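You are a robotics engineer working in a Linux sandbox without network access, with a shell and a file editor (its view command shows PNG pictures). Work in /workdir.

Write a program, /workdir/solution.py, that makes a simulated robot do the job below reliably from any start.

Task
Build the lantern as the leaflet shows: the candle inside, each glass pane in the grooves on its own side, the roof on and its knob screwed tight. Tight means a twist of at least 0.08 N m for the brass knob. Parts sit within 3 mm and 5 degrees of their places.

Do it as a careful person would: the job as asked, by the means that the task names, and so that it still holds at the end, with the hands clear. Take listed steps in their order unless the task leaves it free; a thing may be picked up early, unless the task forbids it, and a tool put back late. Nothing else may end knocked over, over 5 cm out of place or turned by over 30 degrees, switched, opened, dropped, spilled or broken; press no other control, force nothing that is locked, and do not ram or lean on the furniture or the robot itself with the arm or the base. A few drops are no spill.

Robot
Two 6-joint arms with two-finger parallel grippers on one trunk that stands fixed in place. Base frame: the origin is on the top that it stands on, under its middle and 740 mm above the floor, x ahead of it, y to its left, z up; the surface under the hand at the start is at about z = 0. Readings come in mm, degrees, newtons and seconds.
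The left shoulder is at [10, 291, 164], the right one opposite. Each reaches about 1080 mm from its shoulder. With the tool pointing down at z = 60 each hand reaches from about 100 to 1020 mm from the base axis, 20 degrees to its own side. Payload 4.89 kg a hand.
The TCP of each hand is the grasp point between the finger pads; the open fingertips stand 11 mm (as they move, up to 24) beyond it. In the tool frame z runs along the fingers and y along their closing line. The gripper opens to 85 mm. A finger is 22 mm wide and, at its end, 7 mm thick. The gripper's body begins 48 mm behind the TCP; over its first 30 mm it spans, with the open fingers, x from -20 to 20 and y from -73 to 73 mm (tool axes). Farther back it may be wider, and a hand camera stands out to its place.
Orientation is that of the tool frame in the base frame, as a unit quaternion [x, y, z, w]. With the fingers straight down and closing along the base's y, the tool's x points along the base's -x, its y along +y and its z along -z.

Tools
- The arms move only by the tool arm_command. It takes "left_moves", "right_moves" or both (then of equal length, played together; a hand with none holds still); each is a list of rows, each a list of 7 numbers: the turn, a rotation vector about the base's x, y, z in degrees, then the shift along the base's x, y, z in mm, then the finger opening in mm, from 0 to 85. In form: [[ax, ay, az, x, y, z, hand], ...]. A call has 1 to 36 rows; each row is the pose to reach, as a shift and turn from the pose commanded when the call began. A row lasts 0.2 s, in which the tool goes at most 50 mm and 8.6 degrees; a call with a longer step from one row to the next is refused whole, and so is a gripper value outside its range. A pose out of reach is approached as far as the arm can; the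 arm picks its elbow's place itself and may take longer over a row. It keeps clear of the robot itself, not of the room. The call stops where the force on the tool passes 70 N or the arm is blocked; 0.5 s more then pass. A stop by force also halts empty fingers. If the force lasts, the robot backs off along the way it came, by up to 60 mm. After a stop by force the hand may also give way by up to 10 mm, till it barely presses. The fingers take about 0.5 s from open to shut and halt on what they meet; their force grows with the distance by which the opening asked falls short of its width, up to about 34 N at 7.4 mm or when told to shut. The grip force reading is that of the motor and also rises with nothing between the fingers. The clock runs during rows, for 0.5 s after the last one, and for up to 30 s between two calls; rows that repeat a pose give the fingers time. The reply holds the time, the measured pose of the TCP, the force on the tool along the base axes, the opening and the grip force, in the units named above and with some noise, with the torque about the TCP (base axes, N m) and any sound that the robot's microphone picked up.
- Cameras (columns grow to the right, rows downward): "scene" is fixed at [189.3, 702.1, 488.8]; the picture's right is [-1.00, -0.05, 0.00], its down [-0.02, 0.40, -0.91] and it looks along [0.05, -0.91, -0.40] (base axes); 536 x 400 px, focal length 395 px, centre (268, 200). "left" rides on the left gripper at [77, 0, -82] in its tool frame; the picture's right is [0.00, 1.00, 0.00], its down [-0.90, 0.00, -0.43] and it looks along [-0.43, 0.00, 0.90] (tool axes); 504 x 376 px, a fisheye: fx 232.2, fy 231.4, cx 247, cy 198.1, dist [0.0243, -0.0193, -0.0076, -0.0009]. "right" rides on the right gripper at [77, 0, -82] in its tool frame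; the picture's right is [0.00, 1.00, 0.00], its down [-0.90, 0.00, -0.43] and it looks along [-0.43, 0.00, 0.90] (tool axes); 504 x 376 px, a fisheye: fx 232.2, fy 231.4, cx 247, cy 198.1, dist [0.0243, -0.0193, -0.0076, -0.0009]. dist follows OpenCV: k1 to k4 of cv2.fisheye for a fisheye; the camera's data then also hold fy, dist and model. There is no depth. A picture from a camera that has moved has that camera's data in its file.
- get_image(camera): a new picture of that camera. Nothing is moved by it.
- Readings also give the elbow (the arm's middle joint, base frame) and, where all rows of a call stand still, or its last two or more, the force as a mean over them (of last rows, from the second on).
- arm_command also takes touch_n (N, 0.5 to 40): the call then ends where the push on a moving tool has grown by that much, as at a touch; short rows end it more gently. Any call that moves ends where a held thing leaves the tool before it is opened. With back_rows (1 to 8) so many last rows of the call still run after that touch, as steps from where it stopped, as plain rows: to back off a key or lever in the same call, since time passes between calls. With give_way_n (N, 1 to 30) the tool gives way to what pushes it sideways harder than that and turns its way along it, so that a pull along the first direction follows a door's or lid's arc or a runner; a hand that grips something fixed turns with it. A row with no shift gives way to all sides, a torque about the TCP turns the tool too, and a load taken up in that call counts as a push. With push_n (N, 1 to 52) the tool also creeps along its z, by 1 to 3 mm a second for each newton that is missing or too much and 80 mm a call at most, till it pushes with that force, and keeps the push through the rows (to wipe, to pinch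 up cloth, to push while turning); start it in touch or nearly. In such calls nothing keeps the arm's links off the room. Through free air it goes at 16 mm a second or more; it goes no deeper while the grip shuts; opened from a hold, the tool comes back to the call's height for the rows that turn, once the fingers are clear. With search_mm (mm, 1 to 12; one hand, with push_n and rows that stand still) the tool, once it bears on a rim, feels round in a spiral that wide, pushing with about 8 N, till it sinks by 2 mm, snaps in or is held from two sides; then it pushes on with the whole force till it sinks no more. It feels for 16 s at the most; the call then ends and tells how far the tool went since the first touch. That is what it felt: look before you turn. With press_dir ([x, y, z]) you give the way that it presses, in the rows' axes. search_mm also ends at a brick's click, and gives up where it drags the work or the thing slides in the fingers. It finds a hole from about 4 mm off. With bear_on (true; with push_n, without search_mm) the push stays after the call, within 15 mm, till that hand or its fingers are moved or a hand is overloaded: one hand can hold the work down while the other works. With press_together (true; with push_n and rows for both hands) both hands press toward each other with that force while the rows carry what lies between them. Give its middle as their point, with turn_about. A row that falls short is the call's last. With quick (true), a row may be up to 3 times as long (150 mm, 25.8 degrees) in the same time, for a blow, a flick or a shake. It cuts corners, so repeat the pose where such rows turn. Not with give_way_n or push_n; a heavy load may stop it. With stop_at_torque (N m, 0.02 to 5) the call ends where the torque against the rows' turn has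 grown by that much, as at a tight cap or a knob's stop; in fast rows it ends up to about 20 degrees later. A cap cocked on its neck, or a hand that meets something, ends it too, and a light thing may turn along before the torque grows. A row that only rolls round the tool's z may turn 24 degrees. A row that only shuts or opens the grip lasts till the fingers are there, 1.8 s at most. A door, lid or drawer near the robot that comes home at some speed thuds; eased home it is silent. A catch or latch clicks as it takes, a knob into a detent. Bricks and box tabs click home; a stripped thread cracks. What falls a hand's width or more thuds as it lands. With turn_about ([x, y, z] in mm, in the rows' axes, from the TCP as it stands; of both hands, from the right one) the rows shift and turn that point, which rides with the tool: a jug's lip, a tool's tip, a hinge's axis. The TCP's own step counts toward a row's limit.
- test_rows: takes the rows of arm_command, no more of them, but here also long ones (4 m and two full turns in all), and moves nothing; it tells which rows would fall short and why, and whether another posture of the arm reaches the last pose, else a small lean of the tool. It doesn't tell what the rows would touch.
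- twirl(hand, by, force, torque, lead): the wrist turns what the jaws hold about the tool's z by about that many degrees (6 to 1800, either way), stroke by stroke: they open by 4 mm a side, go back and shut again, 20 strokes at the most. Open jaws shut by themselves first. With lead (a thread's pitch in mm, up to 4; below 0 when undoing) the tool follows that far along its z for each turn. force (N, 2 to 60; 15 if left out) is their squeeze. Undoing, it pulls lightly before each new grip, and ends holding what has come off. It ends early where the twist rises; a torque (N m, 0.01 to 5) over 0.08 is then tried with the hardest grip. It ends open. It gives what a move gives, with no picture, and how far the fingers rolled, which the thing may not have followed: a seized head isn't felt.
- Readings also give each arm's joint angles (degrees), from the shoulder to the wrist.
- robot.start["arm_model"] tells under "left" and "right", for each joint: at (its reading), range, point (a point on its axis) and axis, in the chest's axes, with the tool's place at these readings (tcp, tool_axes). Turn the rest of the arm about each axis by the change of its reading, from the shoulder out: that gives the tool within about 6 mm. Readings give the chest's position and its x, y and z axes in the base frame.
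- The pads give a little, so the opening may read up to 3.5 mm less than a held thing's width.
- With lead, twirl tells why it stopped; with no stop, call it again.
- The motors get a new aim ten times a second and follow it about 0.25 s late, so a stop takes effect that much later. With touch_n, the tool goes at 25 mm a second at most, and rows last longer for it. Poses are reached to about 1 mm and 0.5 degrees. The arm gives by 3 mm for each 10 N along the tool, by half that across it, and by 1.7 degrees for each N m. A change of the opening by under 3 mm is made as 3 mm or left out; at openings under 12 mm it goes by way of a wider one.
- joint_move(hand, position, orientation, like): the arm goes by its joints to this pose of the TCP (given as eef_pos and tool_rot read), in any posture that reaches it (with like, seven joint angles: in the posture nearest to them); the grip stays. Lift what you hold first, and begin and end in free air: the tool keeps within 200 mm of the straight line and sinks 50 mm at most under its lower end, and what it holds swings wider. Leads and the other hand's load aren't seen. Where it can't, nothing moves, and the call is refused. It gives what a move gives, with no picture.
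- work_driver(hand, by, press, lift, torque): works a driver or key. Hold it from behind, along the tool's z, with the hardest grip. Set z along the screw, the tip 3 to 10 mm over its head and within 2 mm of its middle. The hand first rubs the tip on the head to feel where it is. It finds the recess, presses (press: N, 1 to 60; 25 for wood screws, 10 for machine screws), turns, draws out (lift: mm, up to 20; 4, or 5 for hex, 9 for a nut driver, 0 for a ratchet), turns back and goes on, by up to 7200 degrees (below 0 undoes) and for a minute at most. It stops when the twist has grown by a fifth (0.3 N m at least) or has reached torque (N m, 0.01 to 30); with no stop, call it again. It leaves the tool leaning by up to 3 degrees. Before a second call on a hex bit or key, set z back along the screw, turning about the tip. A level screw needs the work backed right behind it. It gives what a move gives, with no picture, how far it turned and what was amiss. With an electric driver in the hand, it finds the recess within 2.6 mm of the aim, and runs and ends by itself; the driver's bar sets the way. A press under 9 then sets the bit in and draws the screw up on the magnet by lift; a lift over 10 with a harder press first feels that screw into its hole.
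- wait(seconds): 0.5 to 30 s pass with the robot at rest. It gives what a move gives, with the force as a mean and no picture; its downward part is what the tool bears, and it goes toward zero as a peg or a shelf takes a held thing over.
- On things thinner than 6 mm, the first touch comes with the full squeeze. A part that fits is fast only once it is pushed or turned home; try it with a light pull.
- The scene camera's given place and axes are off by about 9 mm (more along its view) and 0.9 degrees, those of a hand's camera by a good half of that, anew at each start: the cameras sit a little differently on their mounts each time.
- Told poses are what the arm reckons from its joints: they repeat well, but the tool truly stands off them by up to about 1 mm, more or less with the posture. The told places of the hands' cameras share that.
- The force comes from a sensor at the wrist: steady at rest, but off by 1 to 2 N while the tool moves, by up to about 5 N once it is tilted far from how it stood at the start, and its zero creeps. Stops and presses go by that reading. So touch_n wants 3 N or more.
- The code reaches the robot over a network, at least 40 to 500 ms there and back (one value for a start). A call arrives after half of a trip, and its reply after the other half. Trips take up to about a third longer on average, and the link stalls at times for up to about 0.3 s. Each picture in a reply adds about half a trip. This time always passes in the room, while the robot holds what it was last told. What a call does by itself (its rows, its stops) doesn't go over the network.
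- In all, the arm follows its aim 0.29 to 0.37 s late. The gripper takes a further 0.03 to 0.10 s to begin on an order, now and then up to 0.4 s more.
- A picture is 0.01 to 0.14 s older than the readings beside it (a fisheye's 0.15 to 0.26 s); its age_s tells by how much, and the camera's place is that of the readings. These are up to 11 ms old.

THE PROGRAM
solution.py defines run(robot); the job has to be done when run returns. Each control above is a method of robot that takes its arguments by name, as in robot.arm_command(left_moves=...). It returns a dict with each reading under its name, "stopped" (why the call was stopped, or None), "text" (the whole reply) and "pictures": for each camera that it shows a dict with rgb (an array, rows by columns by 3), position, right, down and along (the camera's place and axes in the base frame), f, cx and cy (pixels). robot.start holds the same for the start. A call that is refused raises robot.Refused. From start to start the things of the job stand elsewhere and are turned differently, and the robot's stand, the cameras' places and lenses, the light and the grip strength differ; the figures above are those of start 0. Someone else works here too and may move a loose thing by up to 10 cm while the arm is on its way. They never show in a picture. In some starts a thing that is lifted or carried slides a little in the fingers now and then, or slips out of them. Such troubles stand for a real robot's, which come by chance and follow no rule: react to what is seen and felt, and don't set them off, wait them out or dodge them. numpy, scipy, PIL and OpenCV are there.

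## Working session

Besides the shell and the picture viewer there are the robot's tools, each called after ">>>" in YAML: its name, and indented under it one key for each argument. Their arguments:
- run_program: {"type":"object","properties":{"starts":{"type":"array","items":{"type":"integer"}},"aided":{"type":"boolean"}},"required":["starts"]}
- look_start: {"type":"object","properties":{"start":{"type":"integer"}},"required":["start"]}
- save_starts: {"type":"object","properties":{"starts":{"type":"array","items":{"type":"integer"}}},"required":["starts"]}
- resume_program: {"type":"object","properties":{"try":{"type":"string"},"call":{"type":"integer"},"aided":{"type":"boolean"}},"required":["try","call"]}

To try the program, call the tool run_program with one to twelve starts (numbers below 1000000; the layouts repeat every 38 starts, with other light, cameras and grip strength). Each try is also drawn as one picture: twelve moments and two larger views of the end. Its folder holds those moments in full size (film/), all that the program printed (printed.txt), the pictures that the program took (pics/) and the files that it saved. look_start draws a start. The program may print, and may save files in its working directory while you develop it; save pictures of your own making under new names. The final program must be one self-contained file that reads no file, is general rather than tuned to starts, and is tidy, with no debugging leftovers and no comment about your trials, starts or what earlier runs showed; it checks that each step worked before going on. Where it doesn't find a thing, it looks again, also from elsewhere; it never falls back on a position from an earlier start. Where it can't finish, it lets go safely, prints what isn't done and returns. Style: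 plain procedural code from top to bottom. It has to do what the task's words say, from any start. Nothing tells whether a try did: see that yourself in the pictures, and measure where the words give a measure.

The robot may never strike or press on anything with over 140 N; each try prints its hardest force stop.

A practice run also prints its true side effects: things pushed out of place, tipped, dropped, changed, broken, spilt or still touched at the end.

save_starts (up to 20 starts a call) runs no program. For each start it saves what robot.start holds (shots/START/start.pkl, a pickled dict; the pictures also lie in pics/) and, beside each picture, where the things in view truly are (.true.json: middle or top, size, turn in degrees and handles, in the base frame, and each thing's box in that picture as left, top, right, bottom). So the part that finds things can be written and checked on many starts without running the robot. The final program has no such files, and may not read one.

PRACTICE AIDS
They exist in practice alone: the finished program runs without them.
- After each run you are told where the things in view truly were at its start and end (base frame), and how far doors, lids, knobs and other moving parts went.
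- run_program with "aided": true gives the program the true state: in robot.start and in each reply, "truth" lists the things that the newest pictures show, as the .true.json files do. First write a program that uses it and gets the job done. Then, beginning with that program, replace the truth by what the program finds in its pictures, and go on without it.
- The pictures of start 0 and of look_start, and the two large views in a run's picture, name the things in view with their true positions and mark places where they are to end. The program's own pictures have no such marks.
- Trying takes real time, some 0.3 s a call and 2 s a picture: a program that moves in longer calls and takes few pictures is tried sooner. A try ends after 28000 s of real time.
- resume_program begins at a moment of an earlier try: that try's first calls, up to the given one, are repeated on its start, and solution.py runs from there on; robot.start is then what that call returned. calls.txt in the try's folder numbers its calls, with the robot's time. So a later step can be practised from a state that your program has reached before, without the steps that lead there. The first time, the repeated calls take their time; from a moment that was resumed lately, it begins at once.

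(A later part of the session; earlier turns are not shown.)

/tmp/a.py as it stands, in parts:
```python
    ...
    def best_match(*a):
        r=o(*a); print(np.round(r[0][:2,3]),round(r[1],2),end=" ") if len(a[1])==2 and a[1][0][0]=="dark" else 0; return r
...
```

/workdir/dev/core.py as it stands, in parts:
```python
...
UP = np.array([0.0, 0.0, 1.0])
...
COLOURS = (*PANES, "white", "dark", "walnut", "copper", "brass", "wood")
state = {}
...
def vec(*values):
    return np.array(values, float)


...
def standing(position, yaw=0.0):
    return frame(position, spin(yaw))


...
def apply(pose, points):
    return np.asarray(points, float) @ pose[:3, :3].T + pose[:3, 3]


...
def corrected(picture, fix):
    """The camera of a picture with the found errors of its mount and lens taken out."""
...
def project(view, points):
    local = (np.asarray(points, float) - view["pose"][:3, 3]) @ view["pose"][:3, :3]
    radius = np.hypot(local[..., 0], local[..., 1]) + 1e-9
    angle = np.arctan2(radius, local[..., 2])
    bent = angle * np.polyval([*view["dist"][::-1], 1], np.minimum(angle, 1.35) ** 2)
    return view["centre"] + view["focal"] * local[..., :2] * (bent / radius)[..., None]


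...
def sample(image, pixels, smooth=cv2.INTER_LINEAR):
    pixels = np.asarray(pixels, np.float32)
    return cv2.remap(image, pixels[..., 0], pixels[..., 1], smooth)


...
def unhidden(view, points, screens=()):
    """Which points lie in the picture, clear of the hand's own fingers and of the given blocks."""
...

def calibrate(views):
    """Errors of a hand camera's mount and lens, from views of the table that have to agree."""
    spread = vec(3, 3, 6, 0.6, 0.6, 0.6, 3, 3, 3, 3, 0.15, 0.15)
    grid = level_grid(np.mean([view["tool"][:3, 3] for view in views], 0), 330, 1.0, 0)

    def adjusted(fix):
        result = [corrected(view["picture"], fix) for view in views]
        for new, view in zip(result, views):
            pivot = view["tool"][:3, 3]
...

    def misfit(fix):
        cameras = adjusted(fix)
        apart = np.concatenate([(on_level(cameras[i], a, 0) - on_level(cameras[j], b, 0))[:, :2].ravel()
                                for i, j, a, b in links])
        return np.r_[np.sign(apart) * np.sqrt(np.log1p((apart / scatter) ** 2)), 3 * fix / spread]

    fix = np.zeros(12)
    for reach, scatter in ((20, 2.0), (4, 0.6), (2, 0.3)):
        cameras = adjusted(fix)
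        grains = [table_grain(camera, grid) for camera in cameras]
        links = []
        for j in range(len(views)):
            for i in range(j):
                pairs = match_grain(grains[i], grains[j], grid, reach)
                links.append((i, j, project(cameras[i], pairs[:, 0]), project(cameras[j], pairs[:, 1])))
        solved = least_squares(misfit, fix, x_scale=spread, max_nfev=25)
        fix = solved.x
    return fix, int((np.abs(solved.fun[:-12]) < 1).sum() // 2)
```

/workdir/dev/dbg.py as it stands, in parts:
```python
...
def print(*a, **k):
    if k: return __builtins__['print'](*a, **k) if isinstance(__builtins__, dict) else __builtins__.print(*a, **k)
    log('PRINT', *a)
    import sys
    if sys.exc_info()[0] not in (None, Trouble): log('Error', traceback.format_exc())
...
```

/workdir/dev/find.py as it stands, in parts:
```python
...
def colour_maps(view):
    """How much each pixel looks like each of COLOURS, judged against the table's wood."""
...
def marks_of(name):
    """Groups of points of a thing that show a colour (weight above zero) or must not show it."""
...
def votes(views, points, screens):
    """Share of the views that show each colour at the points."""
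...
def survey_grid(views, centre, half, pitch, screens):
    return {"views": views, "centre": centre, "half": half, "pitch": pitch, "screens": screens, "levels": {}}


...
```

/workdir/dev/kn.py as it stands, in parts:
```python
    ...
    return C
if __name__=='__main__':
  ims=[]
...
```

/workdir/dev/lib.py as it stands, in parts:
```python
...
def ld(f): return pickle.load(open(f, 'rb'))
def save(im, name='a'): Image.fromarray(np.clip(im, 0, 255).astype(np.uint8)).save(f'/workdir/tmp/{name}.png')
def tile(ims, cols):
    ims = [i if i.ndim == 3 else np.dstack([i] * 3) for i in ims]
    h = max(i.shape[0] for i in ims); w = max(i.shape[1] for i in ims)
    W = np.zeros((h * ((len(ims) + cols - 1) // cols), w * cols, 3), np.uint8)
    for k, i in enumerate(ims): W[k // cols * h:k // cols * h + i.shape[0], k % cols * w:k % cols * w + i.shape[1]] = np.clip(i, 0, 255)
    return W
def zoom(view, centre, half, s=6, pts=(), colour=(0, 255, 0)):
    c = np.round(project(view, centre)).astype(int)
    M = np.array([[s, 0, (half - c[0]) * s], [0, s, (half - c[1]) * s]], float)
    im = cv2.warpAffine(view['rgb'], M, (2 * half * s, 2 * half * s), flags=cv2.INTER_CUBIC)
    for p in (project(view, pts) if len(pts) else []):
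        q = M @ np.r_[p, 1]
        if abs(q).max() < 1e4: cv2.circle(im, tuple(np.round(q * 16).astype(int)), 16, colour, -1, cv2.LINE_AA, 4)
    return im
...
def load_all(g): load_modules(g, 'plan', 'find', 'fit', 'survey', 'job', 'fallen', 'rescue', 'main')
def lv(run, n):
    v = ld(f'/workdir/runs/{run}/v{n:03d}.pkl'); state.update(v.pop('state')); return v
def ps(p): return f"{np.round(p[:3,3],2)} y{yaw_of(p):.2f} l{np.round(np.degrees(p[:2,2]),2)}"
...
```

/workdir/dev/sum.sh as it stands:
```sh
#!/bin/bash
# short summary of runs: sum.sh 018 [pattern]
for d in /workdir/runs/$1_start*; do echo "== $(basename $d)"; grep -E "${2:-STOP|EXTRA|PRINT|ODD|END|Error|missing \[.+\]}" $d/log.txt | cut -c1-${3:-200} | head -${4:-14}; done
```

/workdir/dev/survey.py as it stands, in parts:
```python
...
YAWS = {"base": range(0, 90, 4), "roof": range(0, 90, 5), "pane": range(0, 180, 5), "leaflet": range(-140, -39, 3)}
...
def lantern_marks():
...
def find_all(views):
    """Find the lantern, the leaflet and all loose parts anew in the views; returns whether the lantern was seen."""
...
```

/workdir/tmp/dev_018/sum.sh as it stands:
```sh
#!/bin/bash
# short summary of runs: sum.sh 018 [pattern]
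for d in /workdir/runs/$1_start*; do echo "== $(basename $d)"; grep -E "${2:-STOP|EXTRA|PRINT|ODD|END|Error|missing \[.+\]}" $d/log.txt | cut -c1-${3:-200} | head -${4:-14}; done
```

>>> run_program:
  starts: [134,135,136,137,138,139,140,141,142,143,147,151]
  aided: true

```text
start 134: the program ran to its end; ended at 1000 s after 524 calls; force stops 0; side effects: none; picture: runs/050_start134/film.png
truly, at the start (base frame, mm): lantern base middle [388.0, 39.0, 15.0], turned 81.0 degrees; grooved post middle [388.0, -107.0, 71.0], turned 98.0 degrees; grooved post middle [395.0, -154.0, 71.0], turned -172.0 degrees; grooved post middle [402.0, -202.0, 71.0], turned 98.0 degrees; grooved post middle [408.0, -249.0, 71.0], turned -172.0 degrees; battery candle middle [253.0, -93.0, 17.0], turned -168.0 degrees; glass pane middle [108.0, 119.0, 60.0], turned -99.0 degrees; glass pane middle [420.0, 290.0, 60.0], turned -94.0 degrees; glass pane middle [125.0, 232.0, 60.0], turned -99.0 degrees; glass pane middle [415.0, 176.0, 60.0], turned -94.0 degrees; copper roof middle [137.0, -227.0, 32.0], turned -50.0 degrees; brass knob middle [511.0, -345.0, 13.0], turned -167.0 degrees; pane holder middle [417.0, 233.0, 10.0], turned -94.0 degrees; lantern leaflet middle [618.0, -57.0, 133.0], turned -87.0 degrees; post holder middle [398.0, -178.0, 11.0], turned -82.0 degrees; pane holder middle [115.0, 176.0, 10.0], turned -99.0 degrees
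truly, at the end (base frame, mm): lantern base middle [389.0, 38.0, 15.0], turned 75.0 degrees; grooved post middle [358.0, 94.0, 69.0], turned -104.0 degrees; grooved post middle [334.0, 7.0, 69.0], turned -15.0 degrees; grooved post middle [421.0, -17.0, 69.0], turned 75.0 degrees; glass pane middle [346.0, 50.0, 76.0], turned -105.0 degrees; glass pane middle [378.0, -5.0, 76.0], turned 165.0 degrees; copper roof middle [389.0, 38.0, 157.0], turned -15.0 degrees; brass knob middle [389.0, 38.0, 191.0], turned -148.0 degrees

start 135: the program ran to its end; ended at 1161 s after 528 calls; force stops 0; side effects: none; picture: runs/050_start135/film.png
truly, at the start (base frame, mm): lantern base middle [425.0, -12.0, 15.0], turned 155.0 degrees; grooved post middle [407.0, -192.0, 71.0], turned 92.0 degrees; grooved post middle [409.0, -240.0, 71.0], turned -178.0 degrees; grooved post middle [410.0, -288.0, 71.0], turned 92.0 degrees; grooved post middle [412.0, -336.0, 71.0], turned -178.0 degrees; battery candle middle [159.0, -145.0, 17.0], turned -72.0 degrees; glass pane middle [236.0, 121.0, 60.0], turned -72.0 degrees; glass pane middle [409.0, 291.0, 60.0], turned -120.0 degrees; glass pane middle [201.0, 230.0, 60.0], turned -72.0 degrees; glass pane middle [354.0, 191.0, 60.0], turned -120.0 degrees; copper roof middle [234.0, -261.0, 32.0], turned -96.0 degrees; brass knob middle [210.0, -47.0, 13.0], turned -12.0 degrees; lantern leaflet middle [636.0, 19.0, 133.0], turned -91.0 degrees; post holder middle [410.0, -264.0, 11.0], turned -88.0 degrees; pane holder middle [382.0, 241.0, 10.0], turned -120.0 degrees
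truly, at the end (base frame, mm): lantern base middle [426.0, -12.0, 15.0], turned 146.0 degrees; grooved post middle [363.0, -25.0, 69.0], turned -34.0 degrees; grooved post middle [438.0, -75.0, 69.0], turned 57.0 degrees; grooved post middle [488.0, 0.0, 69.0], turned 146.0 degrees; grooved post middle [414.0, 50.0, 69.0], turned -123.0 degrees; battery candle middle [425.0, -13.0, 39.0], turned -76.0 degrees; glass pane middle [463.0, -38.0, 76.0], turned -124.0 degrees; glass pane middle [451.0, 25.0, 76.0], turned 146.0 degrees; glass pane middle [388.0, 13.0, 76.0], turned 56.0 degrees; glass pane middle [401.0, -50.0, 76.0], turned 146.0 degrees; copper roof middle [426.0, -12.0, 157.0], turned -33.0 degrees; brass knob middle [426.0, -12.0, 191.0], turned -15.0 degrees

start 136: the program ran to its end; ended at 930 s after 512 calls; force stops 0; side effects: none; picture: runs/050_start136/film.png
truly, at the start (base frame, mm): lantern base middle [197.0, 63.0, 15.0], turned 173.0 degrees; grooved post middle [387.0, -119.0, 71.0], turned 99.0 degrees; grooved post middle [395.0, -166.0, 71.0], turned -171.0 degrees; grooved post middle [403.0, -213.0, 71.0], turned 99.0 degrees; grooved post middle [410.0, -261.0, 71.0], turned -171.0 degrees; battery candle middle [384.0, 13.0, 17.0], turned -100.0 degrees; glass pane middle [262.0, 214.0, 60.0], turned -74.0 degrees; glass pane middle [349.0, 254.0, 60.0], turned -91.0 degrees; glass pane middle [231.0, 323.0, 60.0], turned -74.0 degrees; glass pane middle [351.0, 139.0, 60.0], turned -91.0 degrees; copper roof middle [217.0, -110.0, 32.0], turned -171.0 degrees; brass knob middle [485.0, 245.0, 13.0], turned 125.0 degrees; lantern leaflet middle [611.0, -10.0, 133.0], turned -92.0 degrees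; pane holder middle [350.0, 197.0, 10.0], turned -91.0 degrees; post holder middle [399.0, -190.0, 11.0], turned -81.0 degrees; pane holder middle [245.0, 268.0, 10.0], turned -74.0 degrees
truly, at the end (base frame, mm): lantern base middle [197.0, 63.0, 15.0], turned 173.0 degrees; grooved post middle [236.0, 13.0, 69.0], turned 83.0 degrees; grooved post middle [158.0, 114.0, 69.0], turned -97.0 degrees; grooved post middle [147.0, 24.0, 69.0], turned -8.0 degrees; grooved post middle [248.0, 102.0, 69.0], turned 173.0 degrees; battery candle middle [197.0, 63.0, 39.0], turned -77.0 degrees; glass pane middle [242.0, 57.0, 76.0], turned 83.0 degrees; glass pane middle [203.0, 108.0, 76.0], turned 173.0 degrees; glass pane middle [152.0, 69.0, 76.0], turned 83.0 degrees; glass pane middle [191.0, 18.0, 76.0], turned 173.0 degrees; copper roof middle [197.0, 63.0, 157.0], turned 173.0 degrees; brass knob middle [197.0, 63.0, 191.0], turned 152.0 degrees

start 137: the program ran to its end; ended at 1037 s after 532 calls; force stops 0; side effects: none; picture: runs/050_start137/film.png
truly, at the start (base frame, mm): lantern base middle [222.0, -4.0, 15.0], turned 96.0 degrees; grooved post middle [421.0, -128.0, 71.0], turned 101.0 degrees; grooved post middle [430.0, -175.0, 71.0], turned -169.0 degrees; grooved post middle [439.0, -222.0, 71.0], turned 101.0 degrees; grooved post middle [449.0, -269.0, 71.0], turned -169.0 degrees; battery candle middle [338.0, -8.0, 17.0], turned -139.0 degrees; glass pane middle [256.0, 173.0, 60.0], turned -103.0 degrees; glass pane middle [428.0, 206.0, 60.0], turned -85.0 degrees; glass pane middle [281.0, 284.0, 60.0], turned -103.0 degrees; glass pane middle [440.0, 92.0, 60.0], turned -85.0 degrees; copper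 roof middle [145.0, -178.0, 32.0], turned -33.0 degrees; brass knob middle [107.0, 124.0, 13.0], turned -16.0 degrees; lantern leaflet middle [605.0, -101.0, 133.0], turned -91.0 degrees; post holder middle [435.0, -199.0, 11.0], turned -79.0 degrees; pane holder middle [434.0, 149.0, 10.0], turned -85.0 degrees
truly, at the end (base frame, mm): lantern base middle [222.0, -3.0, 15.0], turned 96.0 degrees; copper roof middle [221.0, -3.0, 157.0], turned 97.0 degrees; brass knob middle [221.0, -3.0, 191.0], turned 0.0 degrees

start 138: the program ran to its end; ended at 971 s after 529 calls; force stops 0; side effects: none; picture: runs/050_start138/film.png
truly, at the start (base frame, mm): lantern base middle [255.0, -22.0, 15.0], turned 39.0 degrees; grooved post middle [394.0, -143.0, 71.0], turned 94.0 degrees; grooved post middle [397.0, -191.0, 71.0], turned -176.0 degrees; grooved post middle [400.0, -238.0, 71.0], turned 94.0 degrees; grooved post middle [403.0, -286.0, 71.0], turned -176.0 degrees; battery candle middle [396.0, 11.0, 17.0], turned 34.0 degrees; glass pane middle [132.0, 157.0, 60.0], turned -115.0 degrees; glass pane middle [403.0, 250.0, 60.0], turned -89.0 degrees; glass pane middle [181.0, 260.0, 60.0], turned -115.0 degrees; glass pane middle [407.0, 136.0, 60.0], turned -89.0 degrees; copper roof middle [257.0, -306.0, 32.0], turned -54.0 degrees; brass knob middle [397.0, -81.0, 13.0], turned 179.0 degrees; lantern leaflet middle [594.0, 16.0, 133.0], turned -96.0 degrees; pane holder middle [405.0, 193.0, 10.0], turned -89.0 degrees; post holder middle [398.0, -214.0, 11.0], turned -86.0 degrees
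truly, at the end (base frame, mm): lantern base middle [255.0, -23.0, 15.0], turned 27.0 degrees; grooved post middle [235.0, -83.0, 69.0], turned 27.0 degrees; grooved post middle [194.0, -3.0, 69.0], turned -63.0 degrees; glass pane middle [214.0, -43.0, 76.0], turned 117.0 degrees; copper roof middle [254.0, -23.0, 157.0], turned -63.0 degrees; brass knob middle [254.0, -23.0, 191.0], turned 32.0 degrees

start 139: the program ran to its end; ended at 225 s after 140 calls; force stops 0; side effects: none; picture: runs/050_start139/film.png
truly, at the start (base frame, mm): lantern base middle [140.0, 59.0, 15.0], turned 92.0 degrees; grooved post middle [390.0, -136.0, 71.0], turned 89.0 degrees; grooved post middle [389.0, -184.0, 71.0], turned 179.0 degrees; grooved post middle [389.0, -232.0, 71.0], turned 89.0 degrees; grooved post middle [388.0, -280.0, 71.0], turned 179.0 degrees; battery candle middle [181.0, -78.0, 17.0], turned -46.0 degrees; glass pane middle [165.0, 225.0, 60.0], turned -129.0 degrees; glass pane middle [367.0, 332.0, 60.0], turned -60.0 degrees; glass pane middle [236.0, 314.0, 60.0], turned -129.0 degrees; glass pane middle [427.0, 235.0, 60.0], turned -60.0 degrees; copper roof middle [66.0, -204.0, 32.0], turned -86.0 degrees; brass knob middle [389.0, 1.0, 13.0], turned 72.0 degrees; lantern leaflet middle [631.0, 76.0, 133.0], turned -88.0 degrees; post holder middle [389.0, -208.0, 11.0], turned -91.0 degrees; pane holder middle [397.0, 284.0, 10.0], turned -60.0 degrees
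truly, at the end (base frame, mm): lantern base middle [140.0, 59.0, 15.0], turned 92.0 degrees; grooved post middle [390.0, -136.0, 71.0], turned 89.0 degrees; grooved post middle [389.0, -184.0, 71.0], turned 179.0 degrees; grooved post middle [389.0, -232.0, 71.0], turned 89.0 degrees; grooved post middle [388.0, -280.0, 71.0], turned 179.0 degrees; battery candle middle [181.0, -78.0, 17.0], turned -46.0 degrees; glass pane middle [165.0, 225.0, 60.0], turned -129.0 degrees; glass pane middle [367.0, 332.0, 60.0], turned -60.0 degrees; glass pane middle [236.0, 314.0, 60.0], turned -129.0 degrees; glass pane middle [427.0, 235.0, 60.0], turned -60.0 degrees; copper roof middle [66.0, -204.0, 32.0], turned -86.0 degrees; brass knob middle [389.0, 1.0, 13.0], turned 72.0 degrees; lantern leaflet middle [631.0, 76.0, 133.0], turned -88.0 degrees; post holder middle [389.0, -208.0, 11.0], turned -91.0 degrees

start 140: the program ran to its end; ended at 957 s after 514 calls; force stops 0; side effects: none; picture: runs/050_start140/film.png
truly, at the start (base frame, mm): lantern base middle [326.0, -20.0, 15.0], turned -165.0 degrees; grooved post middle [381.0, -143.0, 71.0], turned 99.0 degrees; grooved post middle [388.0, -191.0, 71.0], turned -171.0 degrees; grooved post middle [396.0, -238.0, 71.0], turned 99.0 degrees; grooved post middle [404.0, -285.0, 71.0], turned -171.0 degrees; battery candle middle [264.0, -141.0, 17.0], turned -93.0 degrees; glass pane middle [145.0, 193.0, 60.0], turned -114.0 degrees; glass pane middle [332.0, 307.0, 60.0], turned -103.0 degrees; glass pane middle [191.0, 297.0, 60.0], turned -114.0 degrees; glass pane middle [309.0, 195.0, 60.0], turned -103.0 degrees; copper roof middle [142.0, -8.0, 32.0], turned 95.0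 degrees; brass knob middle [564.0, -196.0, 13.0], turned -9.0 degrees; lantern leaflet middle [611.0, 62.0, 133.0], turned -77.0 degrees; post holder middle [392.0, -214.0, 11.0], turned -81.0 degrees; pane holder middle [320.0, 251.0, 10.0], turned -103.0 degrees
truly, at the end (base frame, mm): lantern base middle [326.0, -21.0, 15.0], turned -176.0 degrees; grooved post middle [284.0, -69.0, 69.0], turned 4.0 degrees; grooved post middle [374.0, -63.0, 69.0], turned 94.0 degrees; grooved post middle [368.0, 27.0, 69.0], turned -175.0 degrees; grooved post middle [278.0, 21.0, 69.0], turned -86.0 degrees; battery candle middle [326.0, -21.0, 39.0], turned -90.0 degrees; glass pane middle [329.0, -66.0, 76.0], turned -176.0 degrees; glass pane middle [371.0, -18.0, 76.0], turned 94.0 degrees; glass pane middle [281.0, -25.0, 76.0], turned 94.0 degrees; copper roof middle [326.0, -21.0, 157.0], turned -85.0 degrees; brass knob middle [326.0, -21.0, 191.0], turned -58.0 degrees

start 141: the program ran to its end; ended at 977 s after 527 calls; force stops 0; side effects: none; picture: runs/050_start141/film.png
truly, at the start (base frame, mm): lantern base middle [398.0, 82.0, 15.0], turned 99.0 degrees; grooved post middle [379.0, -39.0, 71.0], turned 109.0 degrees; grooved post middle [394.0, -84.0, 71.0], turned -161.0 degrees; grooved post middle [410.0, -130.0, 71.0], turned 109.0 degrees; grooved post middle [426.0, -175.0, 71.0], turned -161.0 degrees; battery candle middle [171.0, 83.0, 17.0], turned -27.0 degrees; glass pane middle [233.0, 212.0, 60.0], turned -85.0 degrees; glass pane middle [382.0, 339.0, 60.0], turned -93.0 degrees; glass pane middle [378.0, 225.0, 60.0], turned -93.0 degrees; copper roof middle [210.0, -223.0, 32.0], turned 76.0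 degrees; lantern leaflet middle [599.0, 65.0, 133.0], turned -88.0 degrees; post holder middle [402.0, -107.0, 11.0], turned -71.0 degrees; pane holder middle [380.0, 282.0, 10.0], turned -93.0 degrees
truly, at the end (base frame, mm): lantern base middle [397.0, 82.0, 15.0], turned 91.0 degrees; grooved post middle [443.0, 37.0, 69.0], turned 91.0 degrees; grooved post middle [352.0, 126.0, 69.0], turned -89.0 degrees; grooved post middle [442.0, 127.0, 69.0], turned -180.0 degrees; grooved post middle [353.0, 36.0, 69.0], turned 2.0 degrees; battery candle middle [397.0, 82.0, 39.0], turned -27.0 degrees; glass pane middle [398.0, 37.0, 76.0], turned 1.0 degrees; glass pane middle [442.0, 83.0, 76.0], turned 91.0 degrees; glass pane middle [397.0, 127.0, 76.0], turned 1.0 degrees; glass pane middle [352.0, 81.0, 76.0], turned 91.0 degrees; copper roof middle [397.0, 82.0, 157.0], turned -179.0 degrees; brass knob middle [397.0, 82.0, 191.0], turned 91.0 degrees

start 142: the program ran to its end; ended at 963 s after 539 calls; force stops 0; side effects: none; picture: runs/050_start142/film.png
truly, at the start (base frame, mm): lantern base middle [319.0, -15.0, 15.0], turned -1.0 degrees; grooved post middle [339.0, -141.0, 71.0], turned 102.0 degrees; grooved post middle [349.0, -188.0, 71.0], turned -168.0 degrees; grooved post middle [359.0, -235.0, 71.0], turned 102.0 degrees; grooved post middle [370.0, -282.0, 71.0], turned -168.0 degrees; battery candle middle [277.0, 123.0, 17.0], turned 23.0 degrees; glass pane middle [243.0, 233.0, 60.0], turned -85.0 degrees; glass pane middle [351.0, 310.0, 60.0], turned -88.0 degrees; glass pane middle [233.0, 346.0, 60.0], turned -85.0 degrees; glass pane middle [358.0, 196.0, 60.0], turned -88.0 degrees; copper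 roof middle [181.0, -247.0, 32.0], turned -143.0 degrees; lantern leaflet middle [538.0, 76.0, 133.0], turned -89.0 degrees; post holder middle [354.0, -212.0, 11.0], turned -78.0 degrees; pane holder middle [355.0, 253.0, 10.0], turned -88.0 degrees
truly, at the end (base frame, mm): lantern base middle [319.0, -15.0, 15.0], turned -12.0 degrees; grooved post middle [266.0, -50.0, 69.0], turned -12.0 degrees; grooved post middle [372.0, 20.0, 69.0], turned 169.0 degrees; grooved post middle [284.0, 38.0, 69.0], turned -102.0 degrees; glass pane middle [327.0, 30.0, 76.0], turned 169.0 degrees; glass pane middle [275.0, -6.0, 76.0], turned 79.0 degrees; glass pane middle [310.0, -59.0, 76.0], turned 168.0 degrees; copper roof middle [319.0, -15.0, 157.0], turned -101.0 degrees; brass knob middle [319.0, -15.0, 191.0], turned 19.0 degrees

start 143: the program ran to its end; ended at 1111 s after 499 calls; force stops 0; side effects: none; picture: runs/050_start143/film.png
truly, at the start (base frame, mm): lantern base middle [325.0, -51.0, 15.0], turned -73.0 degrees; grooved post middle [340.0, -204.0, 71.0], turned 92.0 degrees; grooved post middle [342.0, -251.0, 71.0], turned -178.0 degrees; grooved post middle [344.0, -299.0, 71.0], turned 92.0 degrees; grooved post middle [346.0, -347.0, 71.0], turned -178.0 degrees; battery candle middle [174.0, -185.0, 17.0], turned 109.0 degrees; glass pane middle [212.0, 174.0, 60.0], turned -85.0 degrees; glass pane middle [337.0, 292.0, 60.0], turned -85.0 degrees; glass pane middle [201.0, 288.0, 60.0], turned -85.0 degrees; glass pane middle [349.0, 178.0, 60.0], turned -85.0 degrees; copper roof middle [135.0, -75.0, 32.0], turned -169.0 degrees; brass knob middle [113.0, 170.0, 13.0], turned -105.0 degrees; lantern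 leaflet middle [566.0, 20.0, 133.0], turned -102.0 degrees; pane holder middle [343.0, 235.0, 10.0], turned -85.0 degrees; post holder middle [343.0, -275.0, 11.0], turned -88.0 degrees; pane holder middle [205.0, 231.0, 10.0], turned -85.0 degrees
truly, at the end (base frame, mm): lantern base middle [324.0, -51.0, 15.0], turned -80.0 degrees; grooved post middle [360.0, 1.0, 69.0], turned -170.0 degrees; grooved post middle [376.0, -87.0, 69.0], turned 101.0 degrees; grooved post middle [288.0, -104.0, 69.0], turned 10.0 degrees; grooved post middle [272.0, -15.0, 69.0], turned -79.0 degrees; battery candle middle [325.0, -51.0, 39.0], turned 120.0 degrees; glass pane middle [332.0, -96.0, 76.0], turned 10.0 degrees; glass pane middle [368.0, -43.0, 76.0], turned 100.0 degrees; glass pane middle [315.0, -7.0, 76.0], turned 11.0 degrees; glass pane middle [280.0, -59.0, 76.0], turned 100.0 degrees; copper roof middle [324.0, -51.0, 157.0], turned -79.0 degrees; brass knob middle [324.0, -51.0, 191.0], turned -89.0 degrees

start 147: the program ran to its end; ended at 1042 s after 555 calls; force stops 0; side effects: none; picture: runs/050_start147/film.png
truly, at the start (base frame, mm): lantern base middle [173.0, 125.0, 15.0], turned 157.0 degrees; grooved post middle [289.0, -77.0, 71.0], turned 89.0 degrees; grooved post middle [288.0, -125.0, 71.0], turned 179.0 degrees; grooved post middle [287.0, -173.0, 71.0], turned 89.0 degrees; grooved post middle [286.0, -221.0, 71.0], turned 179.0 degrees; battery candle middle [373.0, -189.0, 17.0], turned -176.0 degrees; glass pane middle [208.0, 297.0, 60.0], turned -81.0 degrees; glass pane middle [372.0, 296.0, 60.0], turned -86.0 degrees; glass pane middle [191.0, 410.0, 60.0], turned -81.0 degrees; glass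 pane middle [383.0, 182.0, 60.0], turned -86.0 degrees; copper roof middle [155.0, -71.0, 32.0], turned -20.0 degrees; brass knob middle [285.0, 24.0, 13.0], turned 63.0 degrees; lantern leaflet middle [556.0, 175.0, 133.0], turned -88.0 degrees; pane holder middle [377.0, 239.0, 10.0], turned -86.0 degrees; pane holder middle [198.0, 353.0, 10.0], turned -81.0 degrees; post holder middle [287.0, -149.0, 11.0], turned -91.0 degrees
truly, at the end (base frame, mm): lantern base middle [174.0, 124.0, 15.0], turned 156.0 degrees; grooved post middle [114.0, 101.0, 69.0], turned -23.0 degrees; grooved post middle [197.0, 65.0, 69.0], turned 67.0 degrees; grooved post middle [233.0, 147.0, 69.0], turned 157.0 degrees; grooved post middle [150.0, 183.0, 69.0], turned -113.0 degrees; battery candle middle [173.0, 124.0, 39.0], turned 131.0 degrees; glass pane middle [215.0, 106.0, 76.0], turned 67.0 degrees; glass pane middle [191.0, 166.0, 76.0], turned 157.0 degrees; glass pane middle [132.0, 142.0, 76.0], turned -113.0 degrees; glass pane middle [156.0, 83.0, 76.0], turned 157.0 degrees; copper roof middle [174.0, 124.0, 157.0], turned 67.0 degrees; brass knob middle [174.0, 124.0, 191.0], turned 10.0 degrees

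start 151: the program ran to its end; ended at 1268 s after 586 calls; force stops 0; side effects: none; picture: runs/050_start151/film.png
truly, at the start (base frame, mm): lantern base middle [178.0, -63.0, 15.0], turned 35.0 degrees; grooved post middle [347.0, -101.0, 71.0], turned 99.0 degrees; grooved post middle [355.0, -149.0, 71.0], turned -171.0 degrees; grooved post middle [363.0, -196.0, 71.0], turned 99.0 degrees; grooved post middle [370.0, -243.0, 71.0], turned -171.0 degrees; battery candle middle [142.0, 129.0, 17.0], turned -63.0 degrees; glass pane middle [264.0, 94.0, 60.0], turned -85.0 degrees; glass pane middle [396.0, 244.0, 60.0], turned -94.0 degrees; glass pane middle [253.0, 207.0, 60.0], turned -85.0 degrees; glass pane middle [391.0, 130.0, 60.0], turned -94.0 degrees; copper roof middle [91.0, -248.0, 32.0], turned 151.0 degrees; brass knob middle [487.0, -381.0, 13.0], turned -85.0 degrees; lantern leaflet middle [603.0, -104.0, 133.0], turned -72.0 degrees; pane holder middle [393.0, 187.0, 10.0], turned -94.0 degrees; post holder middle [359.0, -172.0, 11.0], turned -81.0 degrees; pane holder middle [257.0, 150.0, 10.0], turned -85.0 degrees
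truly, at the end (base frame, mm): lantern base middle [179.0, -62.0, 15.0], turned 34.0 degrees; grooved post middle [242.0, -74.0, 69.0], turned 125.0 degrees; grooved post middle [117.0, -50.0, 69.0], turned -56.0 degrees; grooved post middle [167.0, -124.0, 69.0], turned 34.0 degrees; grooved post middle [191.0, 1.0, 69.0], turned -145.0 degrees; battery candle middle [179.0, -62.0, 39.0], turned -91.0 degrees; glass pane middle [205.0, -99.0, 76.0], turned -146.0 degrees; glass pane middle [217.0, -37.0, 76.0], turned 124.0 degrees; glass pane middle [154.0, -25.0, 76.0], turned 34.0 degrees; glass pane middle [142.0, -87.0, 76.0], turned 125.0 degrees; copper roof middle [179.0, -62.0, 157.0], turned -145.0 degrees; brass knob middle [179.0, -62.0, 191.0], turned -169.0 degrees
```

```bash
cd /workdir; dev/sum.sh 050 "STOP arm|PRINT |ODD|crash|Error|missing \[.+\]" 150 12 | grep -v "head pan" | sed 's/PRINT The lantern is built and its knob is tight./OK/'
```

```text
== 050_start134
[524] OK
== 050_start135
[528] OK
== 050_start136
[512] OK
== 050_start137
[532] OK
== 050_start138
[529] OK
== 050_start139
[68] missing ['candle', 'post 1', 'post 2', 'post 3', 'post 4', 'red', 'yellow', 'green', 'blue', 'roof', 'knob']
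[104] missing ['candle', 'post 1', 'post 2', 'post 3', 'post 4', 'red', 'yellow', 'green', 'blue', 'roof', 'knob']
[140] missing ['candle', 'post 1', 'post 2', 'post 3', 'post 4', 'red', 'yellow', 'green', 'blue', 'roof', 'knob']
[140] PRINT Stopped: the base is not to be seen.
[140] PRINT Not done: these parts are not in the lantern: candle, post 1, post 2, post 3, post 4, red, yellow, green, blue, roof, knob
[140] PRINT Not done: the knob is not screwed tight.
== 050_start140
[514] OK
== 050_start141
[527] OK
== 050_start142
[539] OK
== 050_start143
[499] OK
== 050_start147
[68] missing ['green']
[555] OK
== 050_start151
[76] PRINT At the candle: the candle is not where it was.
[586] OK
```

```bash
cd /workdir/dev; cat > t.py <<'EOF'
from lib import *
load_all(globals())
run='050_start139'
V=[lv(run,n) for n in range(1,19)]
print([ (v['id'],v['hand']) for v in V])
ims=[]
for n in (5,8,11,15):
    v=V[n-1]; c=colour_maps(v)
    ims+=[v['rgb'], 255*np.dstack([c[...,COLOURS.index('dark')],c[...,COLOURS.index('yellow')],c[...,COLOURS.index('white')]])]
save(tile(ims,4))
EOF
PYTHONPATH=.:$PYTHONPATH python t.py; head -12 ../runs/050_start139/log.txt | cut -c1-200
```

```text
[(1, 'left'), (2, 'left'), (3, 'left'), (4, 'left'), (5, 'left'), (6, 'right'), (7, 'right'), (8, 'right'), (9, 'right'), (10, 'right'), (11, 'right'), (12, 'right'), (13, 'right'), (14, 'right'), (15, 'left'), (16, 'left'), (17, 'left'), (18, 'left')]
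[18] cal [-1.79 -1.78  3.64  0.43 -0.06 -0.22  0.09 -0.89 -0.58 -0.25  0.02  0.01] 439
[34] cal [ 5.76 -3.49  5.59  0.16  0.36  0.28  0.11 -0.14  0.01 -0.26  0.16  0.07] 1367
[68] FIND [1, 2, 3, 4, 5, 6, 7, 8, 9, 10, 11, 12, 13, 14, 15, 16, 17, 18]
[68] missing ['candle', 'post 1', 'post 2', 'post 3', 'post 4', 'red', 'yellow', 'green', 'blue', 'roof', 'knob']
[104] FIND [1, 2, 3, 4, 5, 6, 7, 8, 9, 10, 11, 12, 13, 14, 15, 16, 17, 18, 19, 20, 21, 22, 23, 24, 25, 26]
[104] missing ['candle', 'post 1', 'post 2', 'post 3', 'post 4', 'red', 'yellow', 'green', 'blue', 'roof', 'knob']
[140] FIND [1, 2, 3, 4, 5, 6, 7, 8, 9, 10, 11, 12, 13, 14, 15, 16, 17, 18, 19, 20, 21, 22, 23, 24, 25, 26, 27, 28, 29, 30, 31, 32, 33, 34]
[140] missing ['candle', 'post 1', 'post 2', 'post 3', 'post 4', 'red', 'yellow', 'green', 'blue', 'roof', 'knob']
[140] PRINT Stopped: the base is not to be seen.
[140] PRINT Not done: these parts are not in the lantern: candle, post 1, post 2, post 3, post 4, red, yellow, green, blue, roof, knob
[140] PRINT Not done: the knob is not screwed tight.
[140] END ok 224.9 cpu 31
```

View /workdir/tmp/a.png

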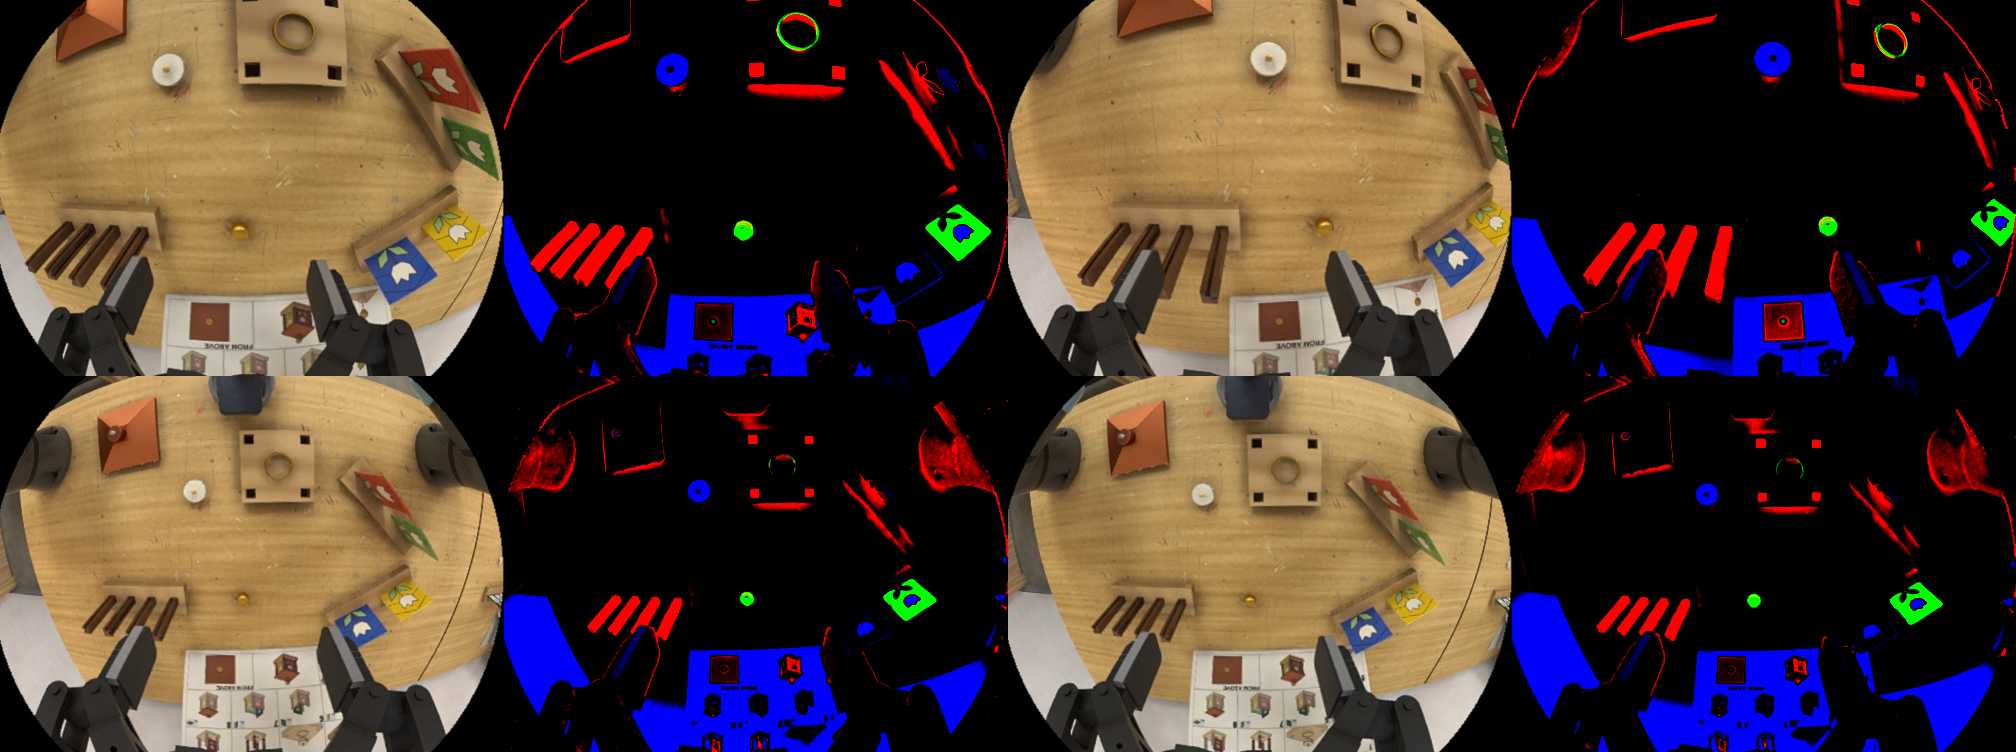

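```bash
cd /workdir/dev; cat > t.py <<'EOF'
from lib import *
load_all(globals())
run='050_start139'
V=[lv(run,n) for n in range(1,19)]
for v in V: v.update(corrected(v['picture'],state[v['hand']]['fix']))
T=state['things']; T.clear()
find_all(V); print({k:ps(p) for k,p in T.items()})
grid = survey_grid(V, vec(340,-20,0), vec(360, 620), 4, [])
pose,score=best_match(grid, lantern_marks(), YAWS['base']); print(ps(pose),score)
true=standing([140,59,0],2)
for c,w,p in marks_of('base'):
    print(c,w,votes(V,apply(true,p)[None],[])[...,COLOURS.index(c)])
for v in V:
    P=apply(true,marks_of('base')[0][2]); print(v['id'],unhidden(v,P),sample(colour_maps(v),project(v,P)[None])[0,:,COLOURS.index('dark')])
EOF
PYTHONPATH=.:$PYTHONPATH python t.py
```

```text
{'leaflet': '[621.  75. 133.] y-89.00 l[-46.35  -0.81]'}
[144.  56.   0.] y4.00 l[0. 0.] 0.435452938079834
dark 0.7 [[0.46 0.5  0.48 0.49]]
dark -0.7 [[0. 0. 0. 0.]]
yellow 0.3 [[0.23 0.14 0.12 0.06 0.07 0.18 0.26 0.27]]
1 [ True  True  True  True] [0. 0. 0. 0.]
2 [ True  True  True  True] [0. 0. 0. 0.]
3 [ True False False  True] [0. 0. 0. 0.]
4 [ True  True False  True] [0.   0.   0.21 0.  ]
5 [ True False False  True] [0. 0. 0. 0.]
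6 [ True  True  True  True] [1. 1. 1. 1.]
7 [ True  True  True  True] [1. 1. 1. 1.]
8 [ True  True False  True] [1. 1. 0. 1.]
9 [ True  True False  True] [1. 1. 0. 1.]
10 [ True False False  True] [1. 0. 0. 1.]
11 [ True  True  True  True] [1. 1. 1. 1.]
12 [ True  True  True  True] [1. 1. 1. 1.]
13 [ True False False  True] [1. 0. 0. 1.]
14 [ True False False  True] [1. 0. 0. 1.]
15 [ True  True  True  True] [0. 0. 0. 0.]
16 [ True  True  True  True] [0. 0. 0. 0.]
17 [False False False  True] [0. 0. 0. 0.]
18 [ True False False  True] [0. 0. 0. 0.]
```

```bash
cd /workdir/dev; cat > t.py <<'EOF'
from lib import *
load_all(globals())
run='050_start139'
V=[lv(run,n) for n in range(1,19)]
for v in V: v.update(corrected(v['picture'],state[v['hand']]['fix']))
true=standing([140,59,0],2); P=apply(true,marks_of('base')[0][2])
save(tile([zoom(V[n-1],true[:3,3]+22*UP,70,3,P) for n in (1,2,4,15,6,7,9,11)],4))
for v in V[:10]: print(v['id'],ps(v['tool']),v['picture']['position'],v['picture'].get('age_s'),v['picture']['f'],v['picture']['cx'],v['picture']['cy'])
EOF
PYTHONPATH=.:$PYTHONPATH python t.py
```

```text
1 [330.2 100.1 329.8] y179.88 l[-0.01  0.02] [253.21 100.22 411.81] 0.202 232.2 247.0 198.1
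2 [300.4 100.4 200. ] y-70.09 l[-0.28 -0.07] [327.02  28.1  281.96] 0.226 232.2 247.0 198.1
3 [300.5 100.2 199.7] y-179.85 l[0.15 0.01] [223.28  99.99 281.49] 0.234 232.2 247.0 198.1
4 [300.5 100.  199.6] y70.01 l[ 0.21 -0.14] [326.53 172.56 281.52] 0.232 232.2 247.0 198.1
5 [299.6   0.3 200.2] y179.91 l[0.33 0.  ] [222.14   0.41 281.76] 0.216 232.2 247.0 198.1
6 [329.8 -99.6 330. ] y179.88 l[0.11 0.12] [252.64 -99.62 411.85] 0.185 232.2 247.0 198.1
7 [300.1 -99.6 200.1] y70.13 l[-0.18 -0.16] [326.53 -26.96 281.81] 0.183 232.2 247.0 198.1
8 [300.2 -99.5 199.9] y179.83 l[ 0.15 -0.14] [222.99 -99.07 281.7 ] 0.18 232.2 247.0 198.1
9 [300.3 -99.4 199.7] y-70.03 l[-0.05  0.07] [ 326.68 -171.86  281.59] 0.191 232.2 247.0 198.1
10 [299.7   0.6 199.8] y179.98 l[-0.15  0.15] [222.92   0.41 282.  ] 0.192 232.2 247.0 198.1
```

View /workdir/tmp/a.png

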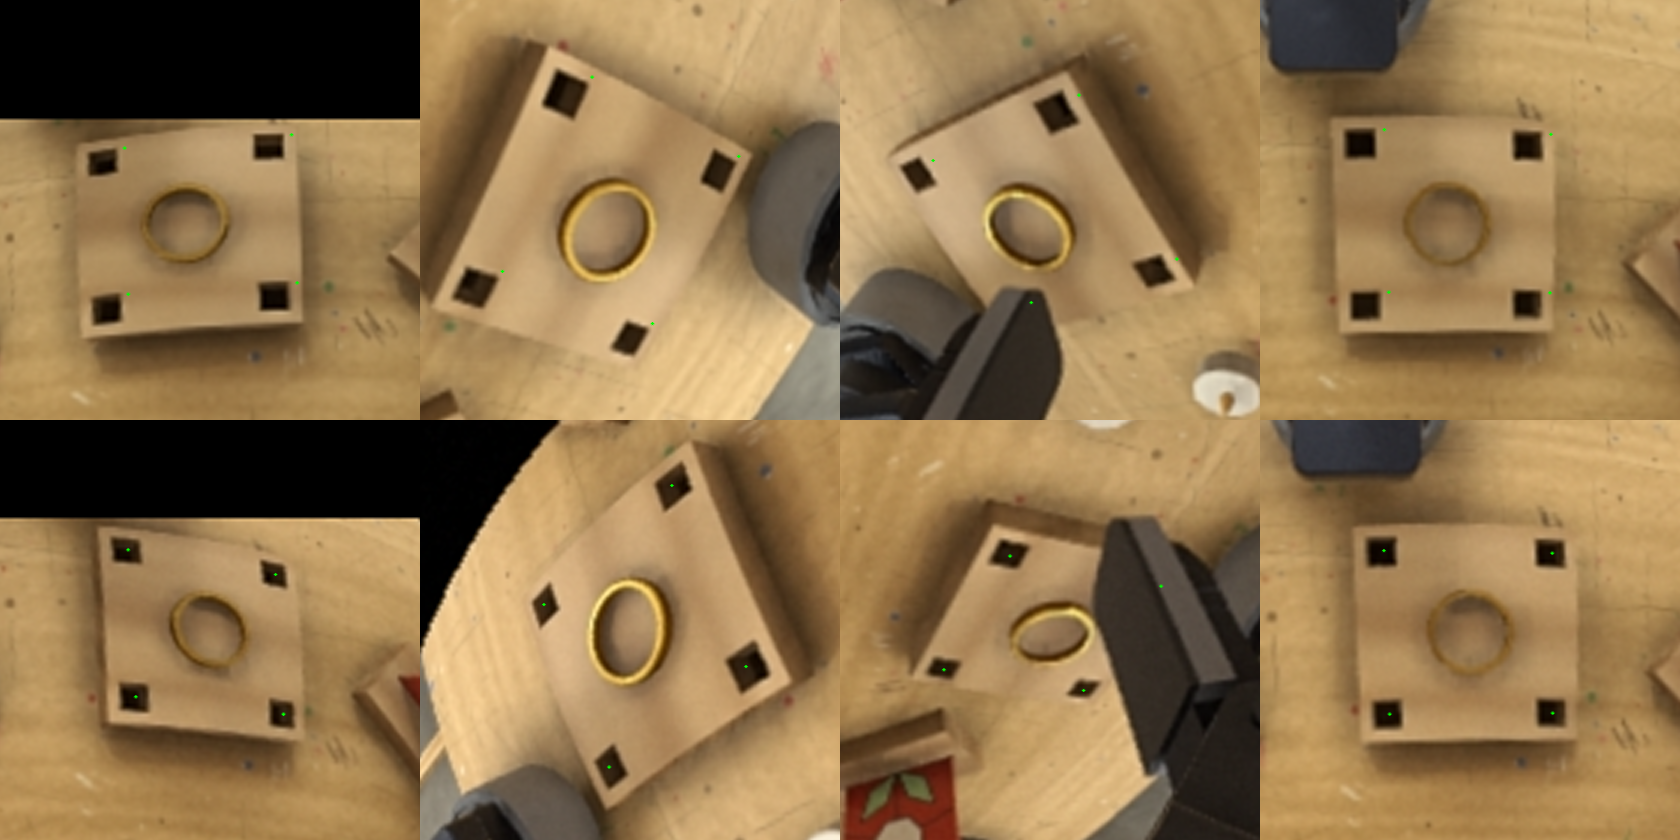

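```bash
cd /workdir/dev; cat > cal4.py <<'EOF'
from lib import *
import core, time, sys, re
from multiprocessing import Pool
cv2.setNumThreads(1)
src=open('/workdir/dev/core.py').read()
body=src[src.index('def calibrate('):]
body=body.replace("for reach, scatter in ((20, 2.0), (4, 0.6), (2, 0.3)):","for reach, scatter in SCHED:")
body=body[:body.index("    return fix, int(")]+"""    ok=np.abs(solved.fun[:-12]).reshape(-1,2).max(1)<1; out={}; k=0
    for i,j,a,b in links: out[i,j]=int(ok[k:k+len(a)].sum()); k+=len(a)
    return fix,out
"""
exec(body)
def job(a):
    global SCHED
    run,first=a
    V=[ld(f'{run}/v{n:03d}.pkl') for n in range(first,first+5)]
    res=[]
    for SCHED in (((20, 2.0), (4, 0.6), (2, 0.3)), ((50, 5.0), (8, 1.5), (4, 0.6), (2, 0.3))):
        t=time.time(); fix,out=calibrate(V)
        res.append((fix,sum(v for (i,j),v in out.items() if i in(1,3) or j in (1,3)),sum(out.values()),time.time()-t))
    return run[-12:],first,res
if __name__=='__main__':
    runs=sorted(glob.glob('/workdir/runs/050_*')+glob.glob('/workdir/runs/047_*')+glob.glob('/workdir/runs/040_*'))
    for run,first,res in Pool(2).imap(job,[(r,f) for r in runs for f in (1,6)]):
        d=np.abs(res[0][0]-res[1][0])
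        print(run,first,res[1][0][:6],'| old',res[0][1:3],'new',res[1][1:3],f'diff {d[:3].max():.2f} {d[3:6].max():.2f} t{res[1][3]:.1f}',flush=True)
EOF
OMP_NUM_THREADS=1 PYTHONPATH=.:$PYTHONPATH timeout 570 python cal4.py > ../tmp/cal4.txt; sort -t'(' -k2 -n ../tmp/cal4.txt | head -12; echo; awk '{for(i=1;i<=NF;i++) if($i=="diff" && $(i+1)>0.3) print}' ../tmp/cal4.txt; wc -l ../tmp/cal4.txt
```

```text
050_start139 1 [10.61 -8.67 -0.44  0.41  0.16 -0.3 ] | old (1, 398) new (1024, 1404) diff 12.39 0.22 t5.1
047_start129 1 [-2.28 -0.04 -1.85 -0.35  0.08  0.12] | old (210, 323) new (214, 328) diff 0.06 0.00 t4.7
047_start131 6 [ 8.89 -2.36  2.34  0.68  0.21 -0.32] | old (219, 320) new (223, 323) diff 0.11 0.01 t4.8
047_start132 1 [-3.07  3.1  -5.3   0.29 -0.55  0.44] | old (244, 390) new (241, 387) diff 0.02 0.00 t4.7
040_start110 6 [ 2.5   0.52 -0.41 -0.38 -0.09 -0.27] | old (259, 364) new (260, 363) diff 0.04 0.00 t3.8
047_start123 1 [-1.84  2.14 -0.44 -0.52  0.19 -0.06] | old (282, 362) new (282, 361) diff 0.02 0.01 t4.5
040_start111 6 [-2.68  3.6   3.75 -0.67 -0.28 -0.35] | old (288, 374) new (291, 377) diff 0.04 0.01 t3.9
047_start125 1 [-7.1  -3.47 -4.02  0.06  0.33 -0.01] | old (289, 420) new (290, 424) diff 0.02 0.00 t5.0
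047_start133 6 [-1.13 -1.66 -1.96 -0.04 -0.3   0.29] | old (300, 439) new (304, 442) diff 0.01 0.01 t4.8
050_start140 1 [-2.64  5.39  1.82 -0.01 -0.03  0.07] | old (303, 390) new (306, 395) diff 0.04 0.00 t4.2
047_start127 1 [ 3.57 -3.46 -0.61 -0.33 -0.38  0.16] | old (311, 413) new (305, 406) diff 0.04 0.00 t4.8
047_start124 1 [  4.69   5.08 -11.57  -0.14   0.38   0.29] | old (353, 509) new (352, 508) diff 0.01 0.00 t4.7

050_start139 1 [10.61 -8.67 -0.44  0.41  0.16 -0.3 ] | old (1, 398) new (1024, 1404) diff 12.39 0.22 t5.1
72 ../tmp/cal4.txt
```

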